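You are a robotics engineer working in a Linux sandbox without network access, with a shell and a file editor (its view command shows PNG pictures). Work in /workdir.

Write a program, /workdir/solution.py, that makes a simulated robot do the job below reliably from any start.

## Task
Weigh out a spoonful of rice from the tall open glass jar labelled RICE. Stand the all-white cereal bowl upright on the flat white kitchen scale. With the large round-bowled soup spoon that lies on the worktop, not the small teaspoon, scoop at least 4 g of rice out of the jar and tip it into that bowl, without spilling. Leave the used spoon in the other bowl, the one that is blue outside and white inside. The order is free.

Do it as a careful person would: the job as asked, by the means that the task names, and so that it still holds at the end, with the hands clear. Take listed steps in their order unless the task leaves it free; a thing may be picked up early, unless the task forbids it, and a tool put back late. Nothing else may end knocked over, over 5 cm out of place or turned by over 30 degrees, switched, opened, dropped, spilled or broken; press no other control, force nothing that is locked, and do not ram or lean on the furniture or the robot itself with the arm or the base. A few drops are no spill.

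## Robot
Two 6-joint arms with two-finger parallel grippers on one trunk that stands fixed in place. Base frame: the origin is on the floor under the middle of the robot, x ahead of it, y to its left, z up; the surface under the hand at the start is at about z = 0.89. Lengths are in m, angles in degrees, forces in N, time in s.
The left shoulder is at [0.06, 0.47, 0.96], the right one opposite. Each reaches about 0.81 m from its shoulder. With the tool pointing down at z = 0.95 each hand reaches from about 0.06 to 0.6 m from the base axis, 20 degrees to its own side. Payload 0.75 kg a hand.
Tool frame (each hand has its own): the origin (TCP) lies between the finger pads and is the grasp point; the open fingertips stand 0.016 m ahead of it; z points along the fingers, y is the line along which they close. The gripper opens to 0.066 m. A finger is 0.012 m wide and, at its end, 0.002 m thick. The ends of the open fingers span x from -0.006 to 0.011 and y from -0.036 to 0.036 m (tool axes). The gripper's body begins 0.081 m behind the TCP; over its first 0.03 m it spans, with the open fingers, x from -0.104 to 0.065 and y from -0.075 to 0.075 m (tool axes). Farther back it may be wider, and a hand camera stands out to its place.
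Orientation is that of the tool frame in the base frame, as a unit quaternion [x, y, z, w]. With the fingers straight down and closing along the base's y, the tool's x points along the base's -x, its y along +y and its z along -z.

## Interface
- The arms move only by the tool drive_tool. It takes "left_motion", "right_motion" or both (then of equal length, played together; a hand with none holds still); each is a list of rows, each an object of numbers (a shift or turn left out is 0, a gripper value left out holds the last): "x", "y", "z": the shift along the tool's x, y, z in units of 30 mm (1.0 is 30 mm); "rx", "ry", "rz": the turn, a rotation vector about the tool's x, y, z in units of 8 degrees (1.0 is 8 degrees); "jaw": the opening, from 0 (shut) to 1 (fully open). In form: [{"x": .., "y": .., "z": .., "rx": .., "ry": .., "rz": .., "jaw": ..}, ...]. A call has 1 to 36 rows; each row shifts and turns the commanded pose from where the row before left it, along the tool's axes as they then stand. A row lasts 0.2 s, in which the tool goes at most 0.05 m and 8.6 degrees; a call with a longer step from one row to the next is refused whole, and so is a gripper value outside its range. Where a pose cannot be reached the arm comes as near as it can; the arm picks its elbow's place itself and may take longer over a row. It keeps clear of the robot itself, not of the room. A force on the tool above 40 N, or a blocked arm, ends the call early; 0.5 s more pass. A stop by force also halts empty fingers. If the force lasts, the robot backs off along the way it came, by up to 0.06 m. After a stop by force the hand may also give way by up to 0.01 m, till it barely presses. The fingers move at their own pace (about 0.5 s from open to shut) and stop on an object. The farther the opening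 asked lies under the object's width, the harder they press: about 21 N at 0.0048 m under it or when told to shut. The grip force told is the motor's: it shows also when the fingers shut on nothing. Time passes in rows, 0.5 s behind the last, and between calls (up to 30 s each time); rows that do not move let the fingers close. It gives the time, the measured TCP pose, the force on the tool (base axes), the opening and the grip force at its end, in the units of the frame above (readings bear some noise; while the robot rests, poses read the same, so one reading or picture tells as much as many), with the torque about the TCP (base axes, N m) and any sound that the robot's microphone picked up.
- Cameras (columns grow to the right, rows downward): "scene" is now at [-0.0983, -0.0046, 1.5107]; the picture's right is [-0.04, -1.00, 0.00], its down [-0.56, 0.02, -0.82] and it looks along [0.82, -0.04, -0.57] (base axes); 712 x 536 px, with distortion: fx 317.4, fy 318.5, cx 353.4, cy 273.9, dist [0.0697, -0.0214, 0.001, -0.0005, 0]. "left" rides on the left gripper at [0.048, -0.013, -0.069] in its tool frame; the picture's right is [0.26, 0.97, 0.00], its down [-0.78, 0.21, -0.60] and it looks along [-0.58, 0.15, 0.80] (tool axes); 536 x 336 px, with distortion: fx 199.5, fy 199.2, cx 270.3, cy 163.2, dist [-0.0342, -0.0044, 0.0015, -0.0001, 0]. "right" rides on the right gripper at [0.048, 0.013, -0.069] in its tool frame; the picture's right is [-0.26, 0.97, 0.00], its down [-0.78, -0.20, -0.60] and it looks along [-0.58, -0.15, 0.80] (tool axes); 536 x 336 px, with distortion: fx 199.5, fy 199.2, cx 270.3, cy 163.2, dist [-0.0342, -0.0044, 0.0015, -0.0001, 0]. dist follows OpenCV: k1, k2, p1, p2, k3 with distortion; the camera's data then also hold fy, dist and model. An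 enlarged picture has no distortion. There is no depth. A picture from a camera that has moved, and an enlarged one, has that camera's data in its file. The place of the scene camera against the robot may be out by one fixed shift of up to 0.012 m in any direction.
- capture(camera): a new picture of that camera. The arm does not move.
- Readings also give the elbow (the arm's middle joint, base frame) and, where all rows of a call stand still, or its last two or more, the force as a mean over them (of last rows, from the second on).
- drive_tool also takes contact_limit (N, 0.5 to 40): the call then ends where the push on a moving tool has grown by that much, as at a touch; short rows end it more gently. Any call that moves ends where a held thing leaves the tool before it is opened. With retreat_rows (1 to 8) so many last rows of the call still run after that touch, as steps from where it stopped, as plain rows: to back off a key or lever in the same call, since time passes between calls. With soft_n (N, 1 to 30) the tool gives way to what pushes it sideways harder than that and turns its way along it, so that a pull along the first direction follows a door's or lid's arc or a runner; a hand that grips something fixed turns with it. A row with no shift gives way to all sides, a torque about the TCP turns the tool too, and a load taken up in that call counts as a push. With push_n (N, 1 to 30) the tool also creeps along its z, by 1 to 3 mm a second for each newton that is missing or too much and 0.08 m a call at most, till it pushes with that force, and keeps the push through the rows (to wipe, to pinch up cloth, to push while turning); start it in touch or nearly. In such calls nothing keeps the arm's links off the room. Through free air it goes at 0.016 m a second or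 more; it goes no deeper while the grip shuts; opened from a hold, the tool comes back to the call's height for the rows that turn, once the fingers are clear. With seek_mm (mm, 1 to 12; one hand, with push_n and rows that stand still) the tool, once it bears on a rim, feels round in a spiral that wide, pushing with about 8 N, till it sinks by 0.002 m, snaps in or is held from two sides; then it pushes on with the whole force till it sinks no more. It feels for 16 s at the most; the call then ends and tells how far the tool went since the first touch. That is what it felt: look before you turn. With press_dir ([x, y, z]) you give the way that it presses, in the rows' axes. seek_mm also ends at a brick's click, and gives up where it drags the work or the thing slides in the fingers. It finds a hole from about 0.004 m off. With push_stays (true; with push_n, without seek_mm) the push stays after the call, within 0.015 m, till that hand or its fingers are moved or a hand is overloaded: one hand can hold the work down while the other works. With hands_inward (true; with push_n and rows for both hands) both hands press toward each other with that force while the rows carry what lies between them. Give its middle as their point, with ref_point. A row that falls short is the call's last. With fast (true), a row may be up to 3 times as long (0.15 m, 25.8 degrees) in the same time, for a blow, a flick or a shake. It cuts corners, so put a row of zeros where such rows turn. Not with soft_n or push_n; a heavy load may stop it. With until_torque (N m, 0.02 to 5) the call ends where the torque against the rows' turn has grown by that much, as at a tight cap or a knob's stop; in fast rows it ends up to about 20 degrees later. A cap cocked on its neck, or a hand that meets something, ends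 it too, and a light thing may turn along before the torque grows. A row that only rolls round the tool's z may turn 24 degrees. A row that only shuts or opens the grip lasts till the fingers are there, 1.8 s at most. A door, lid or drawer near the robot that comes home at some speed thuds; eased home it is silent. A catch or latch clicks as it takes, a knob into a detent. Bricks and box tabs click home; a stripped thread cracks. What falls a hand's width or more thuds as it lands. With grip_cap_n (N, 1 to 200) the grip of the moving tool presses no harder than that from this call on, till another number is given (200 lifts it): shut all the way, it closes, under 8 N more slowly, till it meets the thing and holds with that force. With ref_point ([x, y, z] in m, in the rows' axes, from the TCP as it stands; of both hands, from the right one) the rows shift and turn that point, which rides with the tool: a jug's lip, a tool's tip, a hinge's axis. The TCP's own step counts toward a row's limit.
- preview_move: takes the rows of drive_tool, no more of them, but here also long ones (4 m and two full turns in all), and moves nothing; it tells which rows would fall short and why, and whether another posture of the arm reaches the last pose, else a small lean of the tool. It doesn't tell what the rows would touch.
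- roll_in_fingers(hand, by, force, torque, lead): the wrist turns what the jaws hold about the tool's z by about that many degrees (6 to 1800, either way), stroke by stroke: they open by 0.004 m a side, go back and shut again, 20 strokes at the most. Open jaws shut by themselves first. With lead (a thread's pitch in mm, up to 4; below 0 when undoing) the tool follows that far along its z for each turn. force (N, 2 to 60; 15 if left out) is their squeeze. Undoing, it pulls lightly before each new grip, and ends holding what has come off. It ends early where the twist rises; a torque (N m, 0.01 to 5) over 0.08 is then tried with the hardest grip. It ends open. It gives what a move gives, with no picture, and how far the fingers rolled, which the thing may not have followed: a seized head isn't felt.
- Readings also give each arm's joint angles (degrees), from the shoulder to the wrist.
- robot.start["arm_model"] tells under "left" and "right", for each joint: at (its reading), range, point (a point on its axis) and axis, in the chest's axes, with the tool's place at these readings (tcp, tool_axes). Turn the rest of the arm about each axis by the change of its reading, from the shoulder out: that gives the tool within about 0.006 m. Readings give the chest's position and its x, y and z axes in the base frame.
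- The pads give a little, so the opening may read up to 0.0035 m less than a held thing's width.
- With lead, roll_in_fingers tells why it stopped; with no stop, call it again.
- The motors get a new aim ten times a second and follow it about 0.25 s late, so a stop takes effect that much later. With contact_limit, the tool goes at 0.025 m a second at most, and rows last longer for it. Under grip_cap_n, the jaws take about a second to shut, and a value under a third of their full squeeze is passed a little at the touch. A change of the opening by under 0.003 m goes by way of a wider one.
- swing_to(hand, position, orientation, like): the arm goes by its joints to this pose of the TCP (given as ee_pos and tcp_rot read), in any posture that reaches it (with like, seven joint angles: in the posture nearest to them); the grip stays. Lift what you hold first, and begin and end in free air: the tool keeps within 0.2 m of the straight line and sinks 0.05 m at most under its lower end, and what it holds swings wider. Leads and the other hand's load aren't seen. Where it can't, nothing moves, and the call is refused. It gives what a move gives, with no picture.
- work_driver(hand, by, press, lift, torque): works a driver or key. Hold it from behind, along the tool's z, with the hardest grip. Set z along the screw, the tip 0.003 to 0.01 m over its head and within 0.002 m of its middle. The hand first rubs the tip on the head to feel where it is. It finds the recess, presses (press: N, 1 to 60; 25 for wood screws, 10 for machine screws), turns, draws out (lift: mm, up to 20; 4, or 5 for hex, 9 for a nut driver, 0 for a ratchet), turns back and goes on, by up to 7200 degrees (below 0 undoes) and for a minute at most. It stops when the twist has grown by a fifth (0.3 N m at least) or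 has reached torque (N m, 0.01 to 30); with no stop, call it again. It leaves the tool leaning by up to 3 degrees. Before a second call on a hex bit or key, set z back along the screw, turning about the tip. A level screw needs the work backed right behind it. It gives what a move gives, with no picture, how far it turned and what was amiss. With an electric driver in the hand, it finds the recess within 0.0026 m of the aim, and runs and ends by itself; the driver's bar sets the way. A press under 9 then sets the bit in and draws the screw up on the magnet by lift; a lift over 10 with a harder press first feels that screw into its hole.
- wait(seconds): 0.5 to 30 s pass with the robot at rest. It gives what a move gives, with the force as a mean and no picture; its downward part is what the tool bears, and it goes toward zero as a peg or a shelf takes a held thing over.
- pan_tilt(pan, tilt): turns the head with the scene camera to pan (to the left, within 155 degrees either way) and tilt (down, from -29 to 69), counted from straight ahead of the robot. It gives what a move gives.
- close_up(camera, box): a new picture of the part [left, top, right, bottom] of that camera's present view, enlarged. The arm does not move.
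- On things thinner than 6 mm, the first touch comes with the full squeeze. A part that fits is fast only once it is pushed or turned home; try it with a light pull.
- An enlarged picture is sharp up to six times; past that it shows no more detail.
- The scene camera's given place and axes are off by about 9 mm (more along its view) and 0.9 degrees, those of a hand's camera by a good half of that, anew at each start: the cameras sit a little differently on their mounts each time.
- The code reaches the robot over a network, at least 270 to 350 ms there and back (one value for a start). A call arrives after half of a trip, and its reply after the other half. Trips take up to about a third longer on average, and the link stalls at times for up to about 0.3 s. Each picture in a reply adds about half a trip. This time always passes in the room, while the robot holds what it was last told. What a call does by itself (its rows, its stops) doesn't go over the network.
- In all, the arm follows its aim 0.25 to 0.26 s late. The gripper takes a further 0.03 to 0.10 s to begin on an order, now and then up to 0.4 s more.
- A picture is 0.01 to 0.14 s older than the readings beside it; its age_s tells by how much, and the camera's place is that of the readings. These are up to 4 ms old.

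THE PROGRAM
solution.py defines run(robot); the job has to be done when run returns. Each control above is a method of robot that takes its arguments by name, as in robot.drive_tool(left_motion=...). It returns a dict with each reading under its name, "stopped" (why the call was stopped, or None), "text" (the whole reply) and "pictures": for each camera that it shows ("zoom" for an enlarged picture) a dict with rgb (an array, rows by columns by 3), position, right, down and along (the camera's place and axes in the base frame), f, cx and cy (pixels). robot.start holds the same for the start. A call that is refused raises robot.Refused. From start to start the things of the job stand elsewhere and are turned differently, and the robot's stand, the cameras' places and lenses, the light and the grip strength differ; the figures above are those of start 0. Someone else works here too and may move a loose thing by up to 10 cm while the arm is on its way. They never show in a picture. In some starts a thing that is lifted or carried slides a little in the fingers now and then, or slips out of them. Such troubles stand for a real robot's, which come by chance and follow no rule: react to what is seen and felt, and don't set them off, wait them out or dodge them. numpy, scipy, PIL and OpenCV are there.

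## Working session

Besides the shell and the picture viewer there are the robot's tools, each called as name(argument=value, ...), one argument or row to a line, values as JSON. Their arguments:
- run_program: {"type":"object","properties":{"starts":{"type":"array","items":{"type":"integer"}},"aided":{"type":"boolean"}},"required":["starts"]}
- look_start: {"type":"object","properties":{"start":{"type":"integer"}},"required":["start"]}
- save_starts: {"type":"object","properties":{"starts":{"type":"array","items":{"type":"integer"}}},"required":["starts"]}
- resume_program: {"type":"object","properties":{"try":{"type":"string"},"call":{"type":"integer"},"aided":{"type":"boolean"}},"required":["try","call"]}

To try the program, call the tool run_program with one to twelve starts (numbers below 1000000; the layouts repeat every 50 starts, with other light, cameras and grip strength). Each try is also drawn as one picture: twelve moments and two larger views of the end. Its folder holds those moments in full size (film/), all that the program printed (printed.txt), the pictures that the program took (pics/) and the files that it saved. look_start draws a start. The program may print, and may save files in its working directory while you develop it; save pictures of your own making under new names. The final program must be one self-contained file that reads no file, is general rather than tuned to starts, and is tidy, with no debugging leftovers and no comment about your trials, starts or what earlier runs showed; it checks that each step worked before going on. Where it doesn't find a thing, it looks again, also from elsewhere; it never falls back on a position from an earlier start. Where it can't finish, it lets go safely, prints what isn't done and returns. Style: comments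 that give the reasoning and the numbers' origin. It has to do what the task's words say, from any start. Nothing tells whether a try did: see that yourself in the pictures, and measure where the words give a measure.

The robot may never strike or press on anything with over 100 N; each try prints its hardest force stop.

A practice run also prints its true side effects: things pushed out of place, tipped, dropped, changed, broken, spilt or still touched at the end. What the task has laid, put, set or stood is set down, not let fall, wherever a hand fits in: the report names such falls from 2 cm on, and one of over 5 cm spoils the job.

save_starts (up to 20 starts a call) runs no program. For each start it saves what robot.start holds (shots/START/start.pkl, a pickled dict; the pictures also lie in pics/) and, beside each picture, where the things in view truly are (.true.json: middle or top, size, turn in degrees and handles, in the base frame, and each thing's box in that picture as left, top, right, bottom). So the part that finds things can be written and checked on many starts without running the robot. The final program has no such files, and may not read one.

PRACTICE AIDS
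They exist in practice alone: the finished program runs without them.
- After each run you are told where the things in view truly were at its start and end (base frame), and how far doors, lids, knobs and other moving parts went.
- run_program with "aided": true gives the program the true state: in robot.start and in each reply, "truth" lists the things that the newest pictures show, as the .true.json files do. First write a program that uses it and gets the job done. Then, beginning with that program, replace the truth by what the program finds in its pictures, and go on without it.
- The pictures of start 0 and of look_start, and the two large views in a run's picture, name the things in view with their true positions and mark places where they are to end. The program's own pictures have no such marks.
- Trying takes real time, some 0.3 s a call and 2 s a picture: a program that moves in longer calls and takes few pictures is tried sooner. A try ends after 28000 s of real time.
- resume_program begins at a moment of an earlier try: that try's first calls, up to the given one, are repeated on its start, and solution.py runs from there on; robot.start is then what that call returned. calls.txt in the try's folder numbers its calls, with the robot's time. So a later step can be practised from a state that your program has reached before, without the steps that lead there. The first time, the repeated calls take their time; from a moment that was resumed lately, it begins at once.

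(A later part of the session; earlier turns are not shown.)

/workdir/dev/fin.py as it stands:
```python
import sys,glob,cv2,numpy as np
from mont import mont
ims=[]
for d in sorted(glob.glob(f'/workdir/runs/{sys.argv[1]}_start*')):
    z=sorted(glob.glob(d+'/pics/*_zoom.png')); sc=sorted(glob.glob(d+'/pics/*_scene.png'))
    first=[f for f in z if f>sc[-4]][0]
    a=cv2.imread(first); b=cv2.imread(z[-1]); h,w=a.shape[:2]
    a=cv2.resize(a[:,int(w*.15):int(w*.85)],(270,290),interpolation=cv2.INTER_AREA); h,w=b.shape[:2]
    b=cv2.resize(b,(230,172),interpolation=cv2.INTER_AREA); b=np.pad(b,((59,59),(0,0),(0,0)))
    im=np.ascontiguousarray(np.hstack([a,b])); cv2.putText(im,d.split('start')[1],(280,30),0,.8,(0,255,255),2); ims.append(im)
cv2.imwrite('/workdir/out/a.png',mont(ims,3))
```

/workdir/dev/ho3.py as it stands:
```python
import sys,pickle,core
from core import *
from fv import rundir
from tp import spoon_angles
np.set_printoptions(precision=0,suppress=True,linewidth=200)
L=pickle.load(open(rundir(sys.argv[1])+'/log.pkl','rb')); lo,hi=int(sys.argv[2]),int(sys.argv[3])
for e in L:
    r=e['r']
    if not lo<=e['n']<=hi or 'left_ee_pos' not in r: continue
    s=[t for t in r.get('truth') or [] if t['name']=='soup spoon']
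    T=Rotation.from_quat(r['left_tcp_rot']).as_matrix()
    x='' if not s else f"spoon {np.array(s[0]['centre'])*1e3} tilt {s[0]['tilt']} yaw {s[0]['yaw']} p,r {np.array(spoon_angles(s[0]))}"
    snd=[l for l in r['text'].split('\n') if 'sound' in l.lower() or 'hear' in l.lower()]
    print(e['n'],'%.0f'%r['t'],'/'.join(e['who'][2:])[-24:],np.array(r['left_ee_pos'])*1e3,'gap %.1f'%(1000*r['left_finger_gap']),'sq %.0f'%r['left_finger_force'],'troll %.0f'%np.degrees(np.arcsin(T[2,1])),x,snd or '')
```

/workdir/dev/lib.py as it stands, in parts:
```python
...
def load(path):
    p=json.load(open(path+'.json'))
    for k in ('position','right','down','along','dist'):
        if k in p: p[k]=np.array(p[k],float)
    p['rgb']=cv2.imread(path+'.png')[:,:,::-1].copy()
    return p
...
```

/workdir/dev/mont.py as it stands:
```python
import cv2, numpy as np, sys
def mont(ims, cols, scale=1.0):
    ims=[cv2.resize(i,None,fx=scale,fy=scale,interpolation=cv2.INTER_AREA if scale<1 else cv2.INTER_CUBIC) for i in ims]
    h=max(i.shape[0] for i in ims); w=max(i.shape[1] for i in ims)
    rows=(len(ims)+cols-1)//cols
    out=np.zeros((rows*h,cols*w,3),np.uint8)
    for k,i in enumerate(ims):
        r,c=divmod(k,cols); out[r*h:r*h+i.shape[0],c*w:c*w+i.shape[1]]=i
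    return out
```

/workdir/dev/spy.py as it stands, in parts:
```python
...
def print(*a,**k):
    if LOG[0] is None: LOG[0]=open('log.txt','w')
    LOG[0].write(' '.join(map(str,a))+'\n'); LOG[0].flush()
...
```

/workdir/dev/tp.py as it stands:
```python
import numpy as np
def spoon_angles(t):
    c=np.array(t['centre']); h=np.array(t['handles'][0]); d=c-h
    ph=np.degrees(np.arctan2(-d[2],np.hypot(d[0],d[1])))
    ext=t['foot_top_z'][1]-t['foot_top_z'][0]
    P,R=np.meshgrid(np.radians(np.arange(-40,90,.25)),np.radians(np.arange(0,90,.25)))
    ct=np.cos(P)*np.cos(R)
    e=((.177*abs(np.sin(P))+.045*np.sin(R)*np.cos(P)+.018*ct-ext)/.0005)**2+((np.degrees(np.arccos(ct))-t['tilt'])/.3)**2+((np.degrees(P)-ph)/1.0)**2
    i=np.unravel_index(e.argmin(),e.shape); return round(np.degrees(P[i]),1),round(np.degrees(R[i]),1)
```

run_program(
  starts=[3058,3061,3065,3066,3067,3069,3070,3074,3075,3077,3079,3080],
)

```text
start 3058: the program ran to its end; ended at 189 s after 111 calls; force stops 0; side effects: none; picture: runs/051_start3058/film.png
truly, at the start (base frame, m): cereal bowl middle [0.495, -0.266, 0.921], turned -58.0 degrees; kitchen scale pan top [0.428, -0.02, 0.908], turned -90.0 degrees; soup spoon middle [0.417, 0.354, 0.899], turned -62.0 degrees; rice jar middle [0.341, 0.123, 0.969], turned -89.0 degrees; cereal bowl middle [0.56, 0.22, 0.921], turned -90.0 degrees; kitchen scale tare button middle [0.324, -0.075, 0.909], slid to -0.0 (shut 0.0, open 0.002); kitchen scale middle [0.41, -0.02, 0.899], turned -90.0 degrees
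truly, at the end (base frame, m): cereal bowl middle [0.431, -0.014, 0.939], turned -32.0 degrees; kitchen scale pan top [0.428, -0.02, 0.908], turned -90.0 degrees; soup spoon middle [0.512, 0.242, 0.946], turned -25.0 degrees; rice jar middle [0.341, 0.123, 0.969], turned -89.0 degrees; cereal bowl middle [0.56, 0.22, 0.921], turned -90.0 degrees; over-door hook middle [0.327, -0.778, 0.826], turned -90.0 degrees; tea towel loop middle [0.322, -0.778, 0.797], turned -90.0 degrees
truly, parts that move: kitchen scale tare button slides from 0 (shut) to 2 (open) mm: -0 at the start, -0 to -0 on the way, -0 at the end; cutlery drawer slides from 0 (shut) to 420 (open) mm: 0 at the start, 0 to 0 on the way, 0 at the end; cloth drawer slides from 0 (shut) to 420 (open) mm: 0 at the start, 0 to 0 on the way, 0 at the end

start 3061: the program ran to its end; ended at 209 s after 130 calls; force stops 0; side effects: none; picture: runs/051_start3061/film.png
truly, at the start (base frame, m): cereal bowl middle [0.407, -0.348, 0.921], turned -169.0 degrees; kitchen scale pan top [0.378, -0.07, 0.908], turned -90.0 degrees; soup spoon middle [0.43, 0.3, 0.899], turned -90.0 degrees; rice jar middle [0.324, 0.088, 0.969], turned 161.0 degrees; cereal bowl middle [0.505, 0.125, 0.921], turned -174.0 degrees; kitchen scale tare button middle [0.274, -0.125, 0.909], slid to -0.0 (shut 0.0, open 0.002); kitchen scale middle [0.36, -0.07, 0.899], turned -90.0 degrees; wooden spatula middle [0.745, -0.195, 1.285], turned -38.0 degrees
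truly, at the end (base frame, m): cereal bowl middle [0.391, -0.074, 0.939], turned -143.0 degrees; kitchen scale pan top [0.378, -0.07, 0.908], turned -90.0 degrees; soup spoon middle [0.473, 0.165, 0.945], turned -46.0 degrees; rice jar middle [0.324, 0.088, 0.969], turned 161.0 degrees; cereal bowl middle [0.505, 0.125, 0.921], turned -174.0 degrees; teaspoon middle [0.52, 0.8, 0.897], turned -90.0 degrees; mug middle [0.61, 0.552, 0.937], turned -90.0 degrees
truly, parts that move: kitchen scale tare button slides from 0 (shut) to 2 (open) mm: -0 at the start, -0 to -0 on the way, -0 at the end; cutlery drawer slides from 0 (shut) to 420 (open) mm: 0 at the start, 0 to 0 on the way, 0 at the end; cloth drawer slides from 0 (shut) to 420 (open) mm: 0 at the start, 0 to 0 on the way, 0 at the end
Looking again: the white bowl isn't where it was seen.

start 3065: the program ran to its end; ended at 179 s after 110 calls; force stops 0; side effects: none; picture: runs/051_start3065/film.png
truly, at the start (base frame, m): cereal bowl middle [0.518, -0.426, 0.921], turned -110.0 degrees; kitchen scale pan top [0.428, -0.07, 0.908], turned -90.0 degrees; soup spoon middle [0.45, 0.281, 0.899], turned -76.0 degrees; rice jar middle [0.419, 0.074, 0.969], turned -180.0 degrees; cereal bowl middle [0.613, 0.159, 0.921], turned -60.0 degrees; over-door hook middle [0.327, -0.828, 0.826], turned -90.0 degrees; tea towel loop middle [0.322, -0.828, 0.797], turned -90.0 degrees; mug middle [0.66, 0.552, 0.937], turned -90.0 degrees
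truly, at the end (base frame, m): cereal bowl middle [0.423, -0.064, 0.939], turned -68.0 degrees; kitchen scale pan top [0.428, -0.07, 0.908], turned -90.0 degrees; soup spoon middle [0.57, 0.187, 0.945], turned -33.0 degrees; rice jar middle [0.419, 0.074, 0.969], turned -180.0 degrees; cereal bowl middle [0.613, 0.159, 0.921], turned -60.0 degrees; over-door hook middle [0.327, -0.828, 0.826], turned -90.0 degrees
truly, parts that move: kitchen scale tare button slides from 0 (shut) to 2 (open) mm: -0 at the start, -0 to -0 on the way, -0 at the end; cutlery drawer slides from 0 (shut) to 420 (open) mm: 0 at the start, 0 to 0 on the way, 0 at the end; cloth drawer slides from 0 (shut) to 420 (open) mm: 0 at the start, 0 to 0 on the way, 0 at the end

start 3066: the program ran to its end; ended at 246 s after 140 calls; force stops 0; side effects: none; picture: runs/051_start3066/film.png
truly, at the start (base frame, m): cereal bowl middle [0.463, -0.241, 0.921], turned -68.0 degrees; kitchen scale pan top [0.378, -0.02, 0.908], turned -90.0 degrees; soup spoon middle [0.445, 0.351, 0.899], turned -174.0 degrees; rice jar middle [0.347, 0.174, 0.969], turned 86.0 degrees; cereal bowl middle [0.574, 0.212, 0.921], turned -115.0 degrees; kitchen scale tare button middle [0.274, -0.075, 0.909], slid to -0.0 (shut 0.0, open 0.002); kitchen scale middle [0.36, -0.02, 0.899], turned -90.0 degrees
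truly, at the end (base frame, m): cereal bowl middle [0.377, -0.016, 0.939], turned -37.0 degrees; kitchen scale pan top [0.378, -0.02, 0.908], turned -90.0 degrees; soup spoon middle [0.527, 0.23, 0.945], turned -22.0 degrees; rice jar middle [0.347, 0.174, 0.969], turned 85.0 degrees; cereal bowl middle [0.574, 0.212, 0.921], turned -115.0 degrees; over-door hook middle [0.277, -0.778, 0.826], turned -90.0 degrees; mug middle [0.61, 0.602, 0.937], turned -90.0 degrees; tea towel loop middle [0.272, -0.778, 0.797], turned -90.0 degrees; teaspoon middle [0.52, 0.85, 0.897], turned -90.0 degrees
truly, parts that move: kitchen scale tare button slides from 0 (shut) to 2 (open) mm: -0 at the start, -0 to -0 on the way, -0 at the end; cutlery drawer slides from 0 (shut) to 420 (open) mm: 0 at the start, 0 to 0 on the way, 0 at the end; cloth drawer slides from 0 (shut) to 420 (open) mm: 0 at the start, 0 to 0 on the way, 0 at the end

start 3067: the program ran to its end; ended at 675 s after 540 calls; force stops 0; side effects: cutlery tray soup spoon8 is still touched; picture: runs/051_start3067/film.png
truly, at the start (base frame, m): cereal bowl middle [0.42, -0.208, 0.921], turned 37.0 degrees; kitchen scale pan top [0.378, -0.02, 0.908], turned -90.0 degrees; soup spoon middle [0.367, 0.361, 0.899], turned -19.0 degrees; rice jar middle [0.316, 0.176, 0.969], turned -57.0 degrees; cereal bowl middle [0.575, 0.231, 0.921], turned 107.0 degrees; kitchen scale middle [0.36, -0.02, 0.899], turned -90.0 degrees; kitchen scale tare button middle [0.274, -0.075, 0.909], slid to -0.0 (shut 0.0, open 0.002)
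truly, at the end (base frame, m): cereal bowl middle [0.387, -0.025, 0.939], turned 45.0 degrees; kitchen scale pan top [0.378, -0.02, 0.908], turned -90.0 degrees; soup spoon middle [0.21, 0.448, 0.911], turned -26.0 degrees; rice jar middle [0.316, 0.176, 0.969], turned -57.0 degrees; cereal bowl middle [0.575, 0.231, 0.921], turned 107.0 degrees; over-door hook middle [0.277, -0.778, 0.826], turned -90.0 degrees; tea towel loop middle [0.272, -0.778, 0.797], turned -90.0 degrees; mug middle [0.61, 0.602, 0.937], turned -90.0 degrees
truly, parts that move: kitchen scale tare button slides from 0 (shut) to 2 (open) mm: -0 at the start, -0 to -0 on the way, -0 at the end; cutlery drawer slides from 0 (shut) to 420 (open) mm: 0 at the start, 0 to 0 on the way, 0 at the end; cloth drawer slides from 0 (shut) to 420 (open) mm: 0 at the start, 0 to 0 on the way, 0 at the end
Looking again: the left hand lost its hold.
Looking again: the left hand lost its hold.
Looking again: the spoon isn't to be seen.
Looking again: the spoon isn't to be seen.
Looking again: the spoon isn't to be seen.
Looking again: the spoon isn't to be seen.
Looking again: the spoon isn't to be seen.
Looking again: the spoon isn't to be seen.
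Looking again: the spoon isn't to be seen.
Looking again: the spoon isn't to be seen.
Looking again: the spoon isn't to be seen.
Looking again: the spoon isn't to be seen.
Looking again: the spoon isn't to be seen.
Looking again: the spoon isn't to be seen.
Not done: only 0 g of rice are in the white bowl.
Not done: the spoon doesn't lie in the blue bowl.

start 3069: the program ran to its end; ended at 194 s after 118 calls; force stops 0; side effects: none; picture: runs/051_start3069/film.png
truly, at the start (base frame, m): cereal bowl middle [0.458, -0.325, 0.921], turned 65.0 degrees; kitchen scale pan top [0.378, -0.02, 0.908], turned -90.0 degrees; soup spoon middle [0.418, 0.372, 0.899], turned -58.0 degrees; rice jar middle [0.366, 0.156, 0.969], turned 102.0 degrees; cereal bowl middle [0.6, 0.2, 0.921], turned 147.0 degrees; kitchen scale tare button middle [0.274, -0.075, 0.909], slid to -0.0 (shut 0.0, open 0.002); kitchen scale middle [0.36, -0.02, 0.899], turned -90.0 degrees
truly, at the end (base frame, m): cereal bowl middle [0.367, -0.02, 0.939], turned 101.0 degrees; kitchen scale pan top [0.378, -0.02, 0.908], turned -90.0 degrees; soup spoon middle [0.554, 0.22, 0.945], turned -35.0 degrees; rice jar middle [0.366, 0.156, 0.969], turned 102.0 degrees; cereal bowl middle [0.6, 0.2, 0.921], turned 146.0 degrees; over-door hook middle [0.277, -0.778, 0.826], turned -90.0 degrees; mug middle [0.61, 0.602, 0.937], turned -90.0 degrees; tea towel loop middle [0.272, -0.778, 0.797], turned -90.0 degrees; teaspoon middle [0.52, 0.85, 0.897], turned -90.0 degrees
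truly, parts that move: kitchen scale tare button slides from 0 (shut) to 2 (open) mm: -0 at the start, -0 to -0 on the way, -0 at the end; cutlery drawer slides from 0 (shut) to 420 (open) mm: 0 at the start, 0 to 0 on the way, 0 at the end; cloth drawer slides from 0 (shut) to 420 (open) mm: 0 at the start, 0 to 0 on the way, 0 at the end

start 3070: the program ran to its end; ended at 253 s after 161 calls; force stops 0; side effects: none; picture: runs/051_start3070/film.png
truly, at the start (base frame, m): cereal bowl middle [0.484, -0.355, 0.921], turned -4.0 degrees; kitchen scale pan top [0.378, -0.02, 0.908], turned -90.0 degrees; soup spoon middle [0.363, 0.337, 0.899], turned 7.0 degrees; rice jar middle [0.356, 0.177, 0.969], turned 38.0 degrees; cereal bowl middle [0.572, 0.221, 0.921], turned -61.0 degrees; kitchen scale tare button middle [0.274, -0.075, 0.909], slid to -0.0 (shut 0.0, open 0.002); kitchen scale middle [0.36, -0.02, 0.899], turned -90.0 degrees
truly, at the end (base frame, m): cereal bowl middle [0.376, -0.028, 0.939], turned 27.0 degrees; kitchen scale pan top [0.378, -0.02, 0.908], turned -90.0 degrees; soup spoon middle [0.524, 0.237, 0.945], turned -17.0 degrees; rice jar middle [0.358, 0.175, 0.969], turned 36.0 degrees; cereal bowl middle [0.572, 0.221, 0.921], turned -61.0 degrees; over-door hook middle [0.277, -0.778, 0.826], turned -90.0 degrees; mug middle [0.61, 0.602, 0.937], turned -90.0 degrees; tea towel loop middle [0.272, -0.778, 0.797], turned -90.0 degrees; teaspoon middle [0.52, 0.85, 0.897], turned -90.0 degrees
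truly, parts that move: kitchen scale tare button slides from 0 (shut) to 2 (open) mm: -0 at the start, -0 to -0 on the way, -0 at the end; cutlery drawer slides from 0 (shut) to 420 (open) mm: 0 at the start, 0 to 0 on the way, 0 at the end
Looking again: the white bowl isn't where it was seen.
Looking again: the spoon is no longer where it was.

start 3074: the program ran to its end; ended at 188 s after 114 calls; force stops 0; side effects: none; picture: runs/051_start3074/film.png
truly, at the start (base frame, m): cereal bowl middle [0.526, -0.425, 0.921], turned 145.0 degrees; kitchen scale pan top [0.428, -0.07, 0.908], turned -90.0 degrees; soup spoon middle [0.467, 0.317, 0.899], turned -150.0 degrees; rice jar middle [0.38, 0.132, 0.969], turned 132.0 degrees; cereal bowl middle [0.556, 0.147, 0.921], turned -62.0 degrees; kitchen scale tare button middle [0.324, -0.125, 0.909], slid to -0.0 (shut 0.0, open 0.002); kitchen scale middle [0.41, -0.07, 0.899], turned -90.0 degrees
truly, at the end (base frame, m): cereal bowl middle [0.423, -0.066, 0.939], turned 180.0 degrees; kitchen scale pan top [0.428, -0.07, 0.908], turned -90.0 degrees; soup spoon middle [0.532, 0.191, 0.945], turned -62.0 degrees; rice jar middle [0.38, 0.132, 0.969], turned 132.0 degrees; cereal bowl middle [0.556, 0.147, 0.921], turned -62.0 degrees; over-door hook middle [0.327, -0.828, 0.826], turned -90.0 degrees
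truly, parts that move: kitchen scale tare button slides from 0 (shut) to 2 (open) mm: -0 at the start, -0 to -0 on the way, -0 at the end; cutlery drawer slides from 0 (shut) to 420 (open) mm: 0 at the start, 0 to 0 on the way, 0 at the end; cloth drawer slides from 0 (shut) to 420 (open) mm: 0 at the start, 0 to 0 on the way, 0 at the end

start 3075: the program ran to its end; ended at 220 s after 130 calls; force stops 0; side effects: none; picture: runs/051_start3075/film.png
truly, at the start (base frame, m): cereal bowl middle [0.561, -0.362, 0.921], turned -108.0 degrees; kitchen scale pan top [0.378, -0.02, 0.908], turned -90.0 degrees; soup spoon middle [0.412, 0.331, 0.899], turned -66.0 degrees; rice jar middle [0.346, 0.152, 0.969], turned 71.0 degrees; cereal bowl middle [0.577, 0.262, 0.921], turned 37.0 degrees; kitchen scale middle [0.36, -0.02, 0.899], turned -90.0 degrees; kitchen scale tare button middle [0.274, -0.075, 0.909], slid to -0.0 (shut 0.0, open 0.002); over-door hook middle [0.277, -0.778, 0.826], turned -90.0 degrees; tea towel loop middle [0.272, -0.778, 0.797], turned -90.0 degrees
truly, at the end (base frame, m): cereal bowl middle [0.389, -0.016, 0.939], turned -63.0 degrees; kitchen scale pan top [0.378, -0.02, 0.908], turned -90.0 degrees; soup spoon middle [0.528, 0.278, 0.945], turned -21.0 degrees; rice jar middle [0.346, 0.152, 0.969], turned 71.0 degrees; cereal bowl middle [0.577, 0.262, 0.921], turned 36.0 degrees; over-door hook middle [0.277, -0.778, 0.826], turned -90.0 degrees; mug middle [0.61, 0.602, 0.937], turned -90.0 degrees; tea towel loop middle [0.272, -0.778, 0.797], turned -90.0 degrees; teaspoon middle [0.52, 0.85, 0.897], turned -90.0 degrees
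truly, parts that move: kitchen scale tare button slides from 0 (shut) to 2 (open) mm: -0 at the start, -0 to -0 on the way, -0 at the end; cutlery drawer slides from 0 (shut) to 420 (open) mm: 0 at the start, 0 to 0 on the way, 0 at the end; cloth drawer slides from 0 (shut) to 420 (open) mm: 0 at the start, 0 to 0 on the way, 0 at the end
Looking again: the white bowl isn't where it was seen.

start 3077: the program ran to its end; ended at 217 s after 130 calls; force stops 0; side effects: none; picture: runs/051_start3077/film.png
truly, at the start (base frame, m): cereal bowl middle [0.391, -0.382, 0.921], turned -118.0 degrees; kitchen scale pan top [0.378, -0.02, 0.908], turned -90.0 degrees; soup spoon middle [0.343, 0.32, 0.899], turned -35.0 degrees; rice jar middle [0.345, 0.165, 0.969], turned 27.0 degrees; cereal bowl middle [0.582, 0.239, 0.921], turned 166.0 degrees; kitchen scale tare button middle [0.274, -0.075, 0.909], slid to -0.0 (shut 0.0, open 0.002); kitchen scale middle [0.36, -0.02, 0.899], turned -90.0 degrees
truly, at the end (base frame, m): cereal bowl middle [0.379, -0.025, 0.939], turned -80.0 degrees; kitchen scale pan top [0.378, -0.02, 0.908], turned -90.0 degrees; soup spoon middle [0.536, 0.257, 0.945], turned -21.0 degrees; rice jar middle [0.345, 0.165, 0.969], turned 27.0 degrees; cereal bowl middle [0.582, 0.239, 0.921], turned 166.0 degrees; over-door hook middle [0.277, -0.778, 0.826], turned -90.0 degrees; mug middle [0.61, 0.602, 0.937], turned -90.0 degrees; tea towel loop middle [0.272, -0.778, 0.797], turned -90.0 degrees; teaspoon middle [0.52, 0.85, 0.897], turned -90.0 degrees
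truly, parts that move: kitchen scale tare button slides from 0 (shut) to 2 (open) mm: -0 at the start, -0 to -0 on the way, -0 at the end; cutlery drawer slides from 0 (shut) to 420 (open) mm: 0 at the start, 0 to 0 on the way, 0 at the end
Looking again: the white bowl isn't where it was seen.

start 3079: the program ran to its end; ended at 198 s after 115 calls; force stops 0; side effects: none; picture: runs/051_start3079/film.png
truly, at the start (base frame, m): cereal bowl middle [0.409, -0.222, 0.921], turned 149.0 degrees; kitchen scale pan top [0.378, -0.02, 0.908], turned -90.0 degrees; soup spoon middle [0.394, 0.315, 0.899], turned -3.0 degrees; rice jar middle [0.388, 0.174, 0.969], turned 177.0 degrees; cereal bowl middle [0.605, 0.255, 0.921], turned 100.0 degrees; kitchen scale tare button middle [0.274, -0.075, 0.909], slid to -0.0 (shut 0.0, open 0.002); kitchen scale middle [0.36, -0.02, 0.899], turned -90.0 degrees
truly, at the end (base frame, m): cereal bowl middle [0.378, -0.015, 0.939], turned 165.0 degrees; kitchen scale pan top [0.378, -0.02, 0.908], turned -90.0 degrees; soup spoon middle [0.566, 0.281, 0.944], turned -39.0 degrees; rice jar middle [0.388, 0.174, 0.969], turned 177.0 degrees; cereal bowl middle [0.605, 0.254, 0.921], turned 94.0 degrees; over-door hook middle [0.277, -0.778, 0.826], turned -90.0 degrees; mug middle [0.61, 0.602, 0.937], turned -90.0 degrees; tea towel loop middle [0.272, -0.778, 0.797], turned -90.0 degrees; teaspoon middle [0.52, 0.85, 0.897], turned -90.0 degrees
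truly, parts that move: kitchen scale tare button slides from 0 (shut) to 2 (open) mm: -0 at the start, -0 to -0 on the way, -0 at the end; cutlery drawer slides from 0 (shut) to 420 (open) mm: 0 at the start, 0 to 0 on the way, 0 at the end; cloth drawer slides from 0 (shut) to 420 (open) mm: 0 at the start, 0 to 0 on the way, 0 at the end

start 3080: the program ran to its end; ended at 215 s after 130 calls; force stops 0; side effects: none; picture: runs/051_start3080/film.png
truly, at the start (base frame, m): cereal bowl middle [0.508, -0.259, 0.921], turned -4.0 degrees; kitchen scale pan top [0.378, -0.07, 0.908], turned -90.0 degrees; soup spoon middle [0.413, 0.284, 0.899], turned -93.0 degrees; rice jar middle [0.392, 0.124, 0.969], turned -179.0 degrees; cereal bowl middle [0.561, 0.149, 0.921], turned 75.0 degrees; kitchen scale tare button middle [0.274, -0.125, 0.909], slid to -0.0 (shut 0.0, open 0.002); kitchen scale middle [0.36, -0.07, 0.899], turned -90.0 degrees; wooden spatula middle [0.745, -0.195, 1.285], turned -38.0 degrees
truly, at the end (base frame, m): cereal bowl middle [0.382, -0.069, 0.939], turned 19.0 degrees; kitchen scale pan top [0.378, -0.07, 0.908], turned -90.0 degrees; soup spoon middle [0.529, 0.189, 0.945], turned -52.0 degrees; rice jar middle [0.392, 0.124, 0.969], turned -179.0 degrees; cereal bowl middle [0.561, 0.149, 0.921], turned 75.0 degrees; teaspoon middle [0.52, 0.8, 0.897], turned -90.0 degrees; over-door hook middle [0.277, -0.828, 0.826], turned -90.0 degrees; mug middle [0.61, 0.552, 0.937], turned -90.0 degrees
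truly, parts that move: kitchen scale tare button slides from 0 (shut) to 2 (open) mm: -0 at the start, -0 to -0 on the way, -0 at the end; cutlery drawer slides from 0 (shut) to 420 (open) mm: 0 at the start, 0 to 0 on the way, 0 at the end; cloth drawer slides from 0 (shut) to 420 (open) mm: 0 at the start, 0 to 0 on the way, 0 at the end
Looking again: the white bowl isn't where it was seen.
```

View /workdir/runs/051_start3067/film.png

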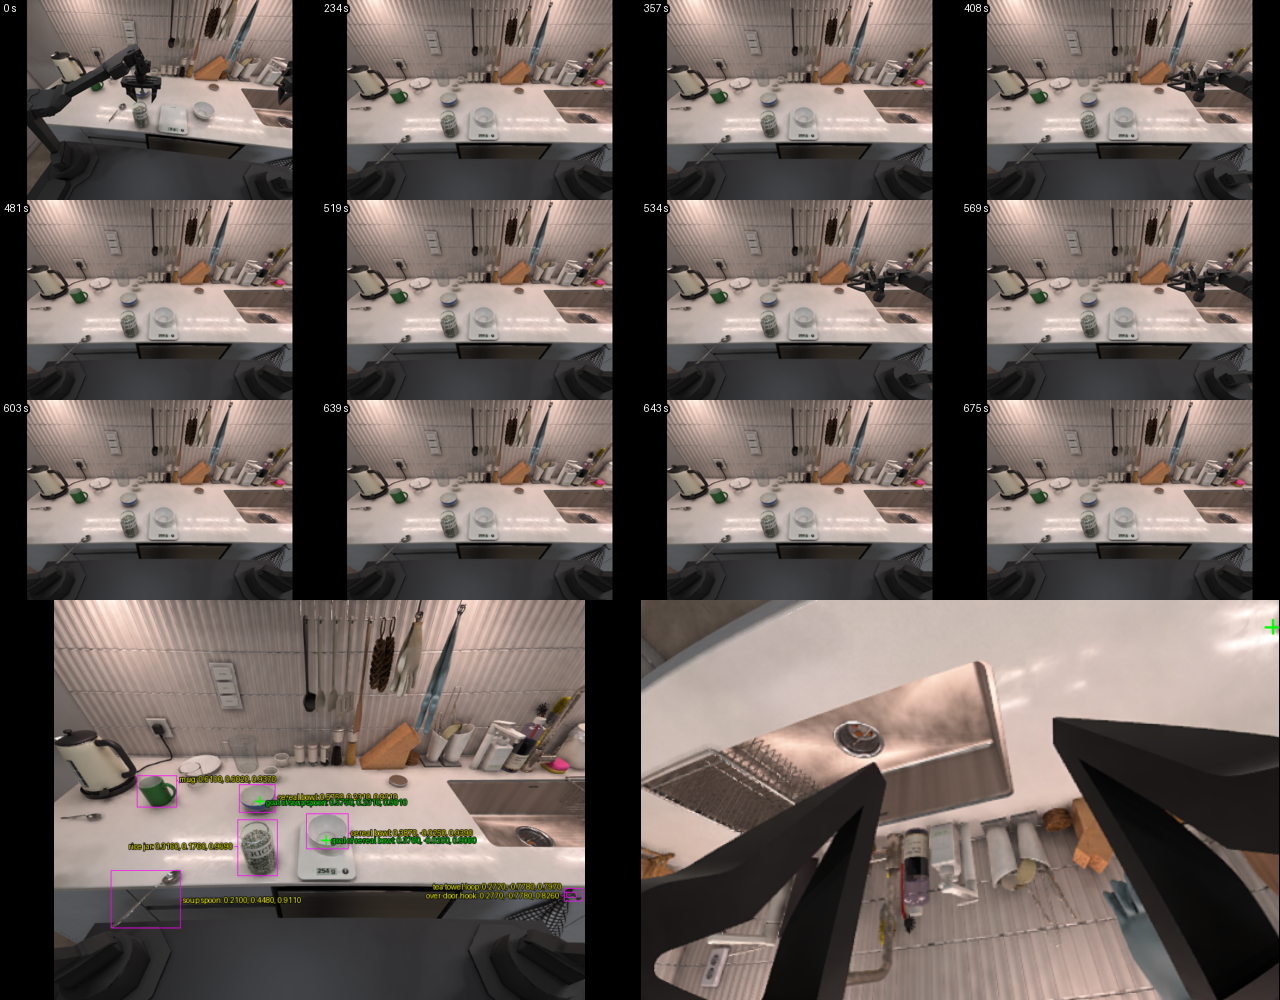

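```bash
cd /workdir/runs/051_start3067; sed -n 30,135p calls.txt | awk '{printf "%s:%d:%s ",$1,$2,substr($4,1,5)}'; echo; ls pics | grep png | head -110 | tail -80 | sed 's/.png//' | tr '\n' ' '; ls film
```

```text
30:51:swing 31:52:captu 32:52:close 33:53:captu 34:54:close 35:57:drive 36:60:swing 37:60:captu 38:61:close 39:61:close 40:62:close 41:63:captu 42:64:close 43:64:close 44:65:close 45:66:captu 46:67:close 47:68:close 48:70:drive 49:72:swing 50:72:captu 51:75:swing 52:76:captu 53:78:drive 54:79:drive 55:82:drive 56:85:drive 57:88:drive 58:89:drive 59:91:drive 60:93:drive 61:93:captu 62:94:close 63:96:drive 64:99:drive 65:100:drive 66:102:drive 67:105:drive 68:107:wait 69:109:drive 70:111:drive 71:114:swing 72:116:swing 73:118:pan_t 74:118:captu 75:119:close 76:120:captu 77:121:close 78:122:captu 79:122:close 80:123:captu 81:124:close 82:125:captu 83:125:close 84:127:drive 85:130:swing 86:131:captu 87:131:close 88:132:close 89:133:close 90:134:captu 91:134:close 92:135:close 93:136:close 94:137:captu 95:137:close 96:138:close 97:140:drive 98:143:swing 99:143:captu 100:146:swing 101:146:captu 102:148:drive 103:150:drive 104:153:drive 105:155:drive 106:158:drive 107:159:drive 108:161:drive 109:163:drive 110:164:captu 111:164:close 112:166:drive 113:169:drive 114:170:drive 115:172:drive 116:175:drive 117:178:drive 118:180:wait 119:182:drive 120:185:drive 121:188:swing 122:190:swing 123:191:pan_t 124:192:captu 125:193:close 126:194:captu 127:195:close 128:196:captu 129:197:close 130:197:captu 131:198:close 132:199:captu 133:199:close 134:201:drive 135:204:swing 
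060_left 062_left 074_left 075_zoom 091_scene 092_zoom 093_scene 094_zoom 095_scene 096_zoom 097_scene 098_zoom 099_scene 100_zoom 103_scene 104_zoom 105_zoom 106_zoom 107_right 108_zoom 109_zoom 110_zoom 111_scene 112_zoom 113_zoom 116_left 119_left 129_left 130_zoom 146_scene 147_zoom 148_scene 149_zoom 150_scene 151_zoom 152_scene 153_zoom 154_scene 155_zoom 158_scene 159_zoom 160_zoom 161_zoom 162_right 163_zoom 164_zoom 165_zoom 166_scene 167_zoom 169_left 170_zoom 171_zoom 173_left 174_zoom 176_zoom 181_scene 182_zoom 183_scene 184_zoom 185_scene 186_zoom 187_scene 188_zoom 189_scene 190_zoom 193_scene 194_zoom 195_zoom 196_zoom 197_right 198_zoom 199_zoom 200_zoom 201_scene 202_zoom 204_left 205_zoom 206_zoom 208_left 209_zoom 00_0s.png
01_234s.png
02_357s.png
03_408s.png
04_481s.png
05_519s.png
06_534s.png
07_569s.png
08_603s.png
09_639s.png
10_643s.png
11_675s.png
```

```bash
cd /workdir/dev; cat > v_.py <<'E'
import cv2,json,numpy as np
from mont import mont
d='/workdir/runs/051_start3067/pics/'; ims=[]
for n in '057_zoom 062_left 075_zoom 113_zoom 119_left 130_zoom'.split():
    im=cv2.imread(d+n+'.png')
    if im is None: im=np.zeros((300,480,3),np.uint8)
    else: print(n,json.load(open(d+n+'.json'))['position'])
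    im=cv2.resize(im,(480,300)); cv2.putText(im,n,(4,16),0,.6,(0,255,255),2); ims.append(im)
cv2.imwrite('/workdir/out/a.png',mont(ims,3))
E
python3 v_.py; ls /workdir/runs/051_start3067/pics | grep -E "^05.*png" | tr '\n' ' '
```

```text
062_left [0.2695, 0.3895, 0.9981]
075_zoom [0.2686, 0.3908, 0.9343]
113_zoom [-0.105, 0.0001, 1.4968]
119_left [0.2675, 0.3956, 0.9982]
130_zoom [0.2664, 0.3972, 0.9351]
050_zoom.png 051_zoom.png 052_zoom.png 054_scene.png 055_zoom.png 056_zoom.png [ WARN:0@0.013] global loadsave.cpp:275 findDecoder imread_('/workdir/runs/051_start3067/pics/057_zoom.png'): can't open/read file: check file path/integrity
```

View /workdir/out/a.png

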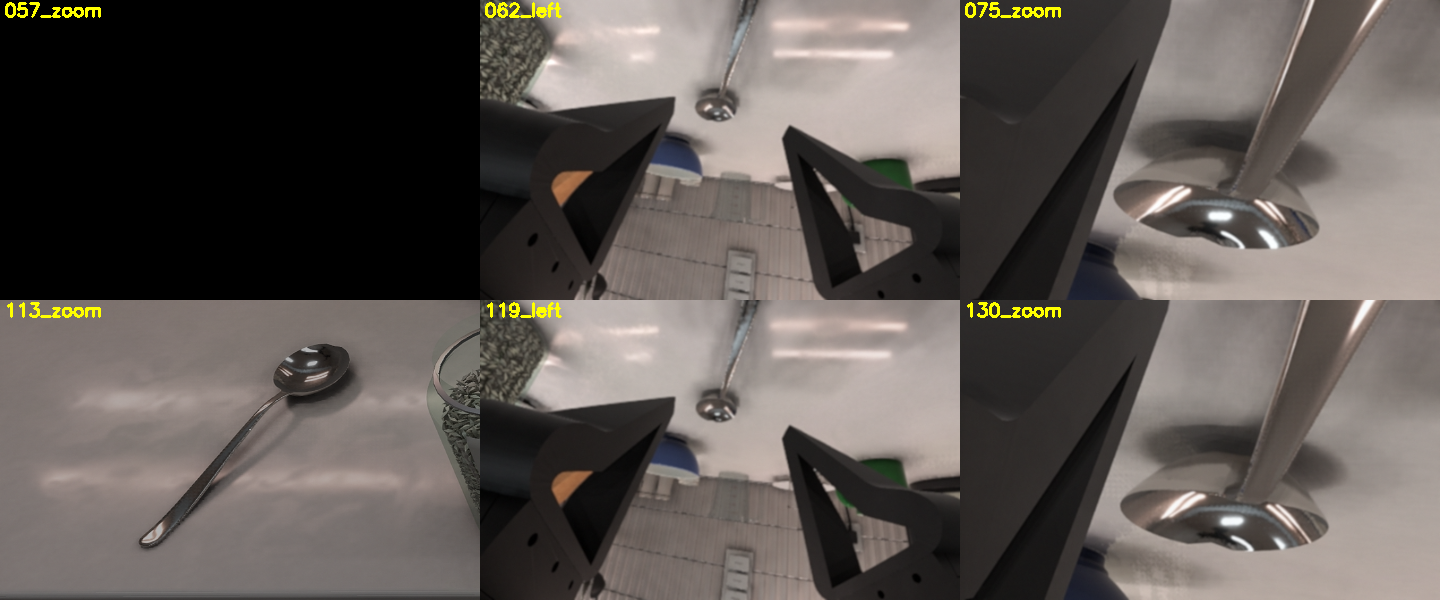

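```bash
cd /workdir/dev; for a in "049_start446 73" "048_start436 82" "047_start428 94" "046_start414 163" "046_start414 90" "046_start409 128"; do set -- $a; echo == $1; python3 ho3.py $1 $(($2-3)) $2 | cut -c1-130; python3 - <<E
import pickle
L=pickle.load(open('/workdir/runs/$1/log.pkl','rb'))
c=[c for c in L if c['n']==$2][0]; print(c['r']['stopped'],len(c['kw'].get('left_motion',[])),[l for l in c['r']['text'].split('\n') if 'sound' in l.lower() or 'thud' in l.lower()])
E
done
```

```text
== 049_start446
70 116 _handle/press_down/drive [351. 317. 911.] gap 16.7 sq 0 troll -16 spoon [378. 339. 899.] tilt 13 yaw 23.0 p,r [-1. 13.] 
71 117 ip/close_on_handle/drive [350. 319. 911.] gap 16.0 sq 0 troll -15 spoon [378. 339. 899.] tilt 13 yaw 23.0 p,r [-1. 13.] 
72 119 andle/grip/set_jaw/drive [349. 320. 911.] gap 7.9 sq 28 troll -15 spoon [378. 338. 899.] tilt 13 yaw 23.0 p,r [-0. 13.] 
73 122 take_spoon/glide/drive [350. 312. 964.] gap 0.0 sq 21 troll 0 spoon [365. 327. 899.] tilt 0 yaw 24.0 p,r [0. 0.] 
None 8 []
== 048_start436
79 118 _handle/press_down/drive [453. 340. 906.] gap 16.7 sq 0 troll 0 spoon [460. 318. 899.] tilt 0 yaw -77.0 p,r [0. 0.] 
80 119 ip/close_on_handle/drive [453. 340. 907.] gap 17.4 sq 1 troll -0 spoon [460. 318. 899.] tilt 0 yaw -77.0 p,r [0. 0.] 
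81 121 andle/grip/set_jaw/drive [452. 340. 907.] gap 7.3 sq 27 troll -1 spoon [458. 318. 899.] tilt 0 yaw -77.0 p,r [-0.  0.] 
82 124 take_spoon/glide/drive [457. 341. 961.] gap 0.0 sq 21 troll 1 spoon [458. 323. 899.] tilt 0 yaw -77.0 p,r [0. 0.] 
stopped in row 8 (left hand): the held thing left the tool; the commanded pose is now the measured one 8 []
== 047_start428
91 148 _handle/press_down/drive [398. 324. 909.] gap 15.5 sq 0 troll -1 spoon [421. 327. 899.] tilt 0 yaw -1.0 p,r [0. 0.] 
92 149 ip/close_on_handle/drive [398. 324. 909.] gap 15.7 sq 0 troll -0 spoon [421. 327. 899.] tilt 0 yaw -1.0 p,r [0. 0.] 
93 151 andle/grip/set_jaw/drive [397. 324. 909.] gap 7.4 sq 26 troll -0 spoon [421. 327. 899.] tilt 1 yaw -1.0 p,r [0. 1.] 
94 154 take_spoon/glide/drive [396. 318. 965.] gap 0.1 sq 21 troll 0 spoon [410. 328. 899.] tilt 13 yaw -1.0 p,r [-1. 13.] 
None 8 []
== 046_start414
160 238 _handle/press_down/drive [333. 388. 915.] gap 17.0 sq 1 troll 0 spoon [331. 366. 899.] tilt 0 yaw -80.0 p,r [0. 0.] 
161 239 ip/close_on_handle/drive [330. 388. 915.] gap 17.0 sq 0 troll -1 spoon [331. 366. 899.] tilt 0 yaw -80.0 p,r [0. 0.] 
162 241 andle/grip/set_jaw/drive [330. 387. 915.] gap 7.6 sq 26 troll -1 spoon [331. 366. 900.] tilt 1 yaw -80.0 p,r [-0.  1.] 
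163 244 take_spoon/glide/drive [334. 388. 971.] gap 0.1 sq 20 troll 1 spoon [334. 370. 899.] tilt 0 yaw -83.0 p,r [0. 0.] 
stopped in row 7 (left hand): the held thing left the tool; the commanded pose is now the measured one 7 []
== 046_start414
87 125 ip/close_on_handle/drive [350. 313. 912.] gap 16.4 sq 0 troll -0 spoon [359. 311. 899.] tilt 0 yaw -39.0 p,r [0. 0.] 
88 127 andle/grip/set_jaw/drive [350. 312. 912.] gap 7.2 sq 26 troll 0 spoon [359. 310. 899.] tilt 0 yaw -39.0 p,r [-0.  0.] 
89 130 take_spoon/glide/drive [340. 314. 965.] gap 7.2 sq 26 troll -0 spoon [354. 304. 962.] tilt 3 yaw -41.0 p,r [-2.  2.] 
90 131 scoop/carry/travel/swing [ 321.  321. 1064.] gap 0.1 sq 18 troll 6 spoon [282. 369. 901.] tilt 5 yaw -12.0 p,r [-2.  5.] 
None 0 []
== 046_start409
125 200 _handle/press_down/drive [395. 381. 911.] gap 16.6 sq 1 troll 1 spoon [411. 360. 899.] tilt 17 yaw -33.0 p,r [-1. 17.] 
126 201 ip/close_on_handle/drive [394. 380. 911.] gap 16.4 sq 0 troll -1 spoon [411. 360. 899.] tilt 17 yaw -33.0 p,r [-1. 17.] 
127 203 andle/grip/set_jaw/drive [394. 380. 911.] gap 7.8 sq 30 troll -0 spoon [411. 360. 899.] tilt 17 yaw -34.0 p,r [-1. 17.] 
128 205 take_spoon/glide/drive [395. 375. 965.] gap 0.0 sq 22 troll 1 spoon [411. 364. 899.] tilt 4 yaw -36.0 p,r [-0.  4.] 
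stopped in row 7 (left hand): the held thing left the tool; the commanded pose is now the measured one 7 []
```

```bash
cd /workdir/dev; python3 fin.py 051; python3 -c "
import cv2; a=cv2.imread('/workdir/out/a.png'); cv2.imwrite('/workdir/out/a.png',cv2.resize(a,None,fx=.75,fy=.75,interpolation=cv2.INTER_AREA))"
```

```text
(no output)
```

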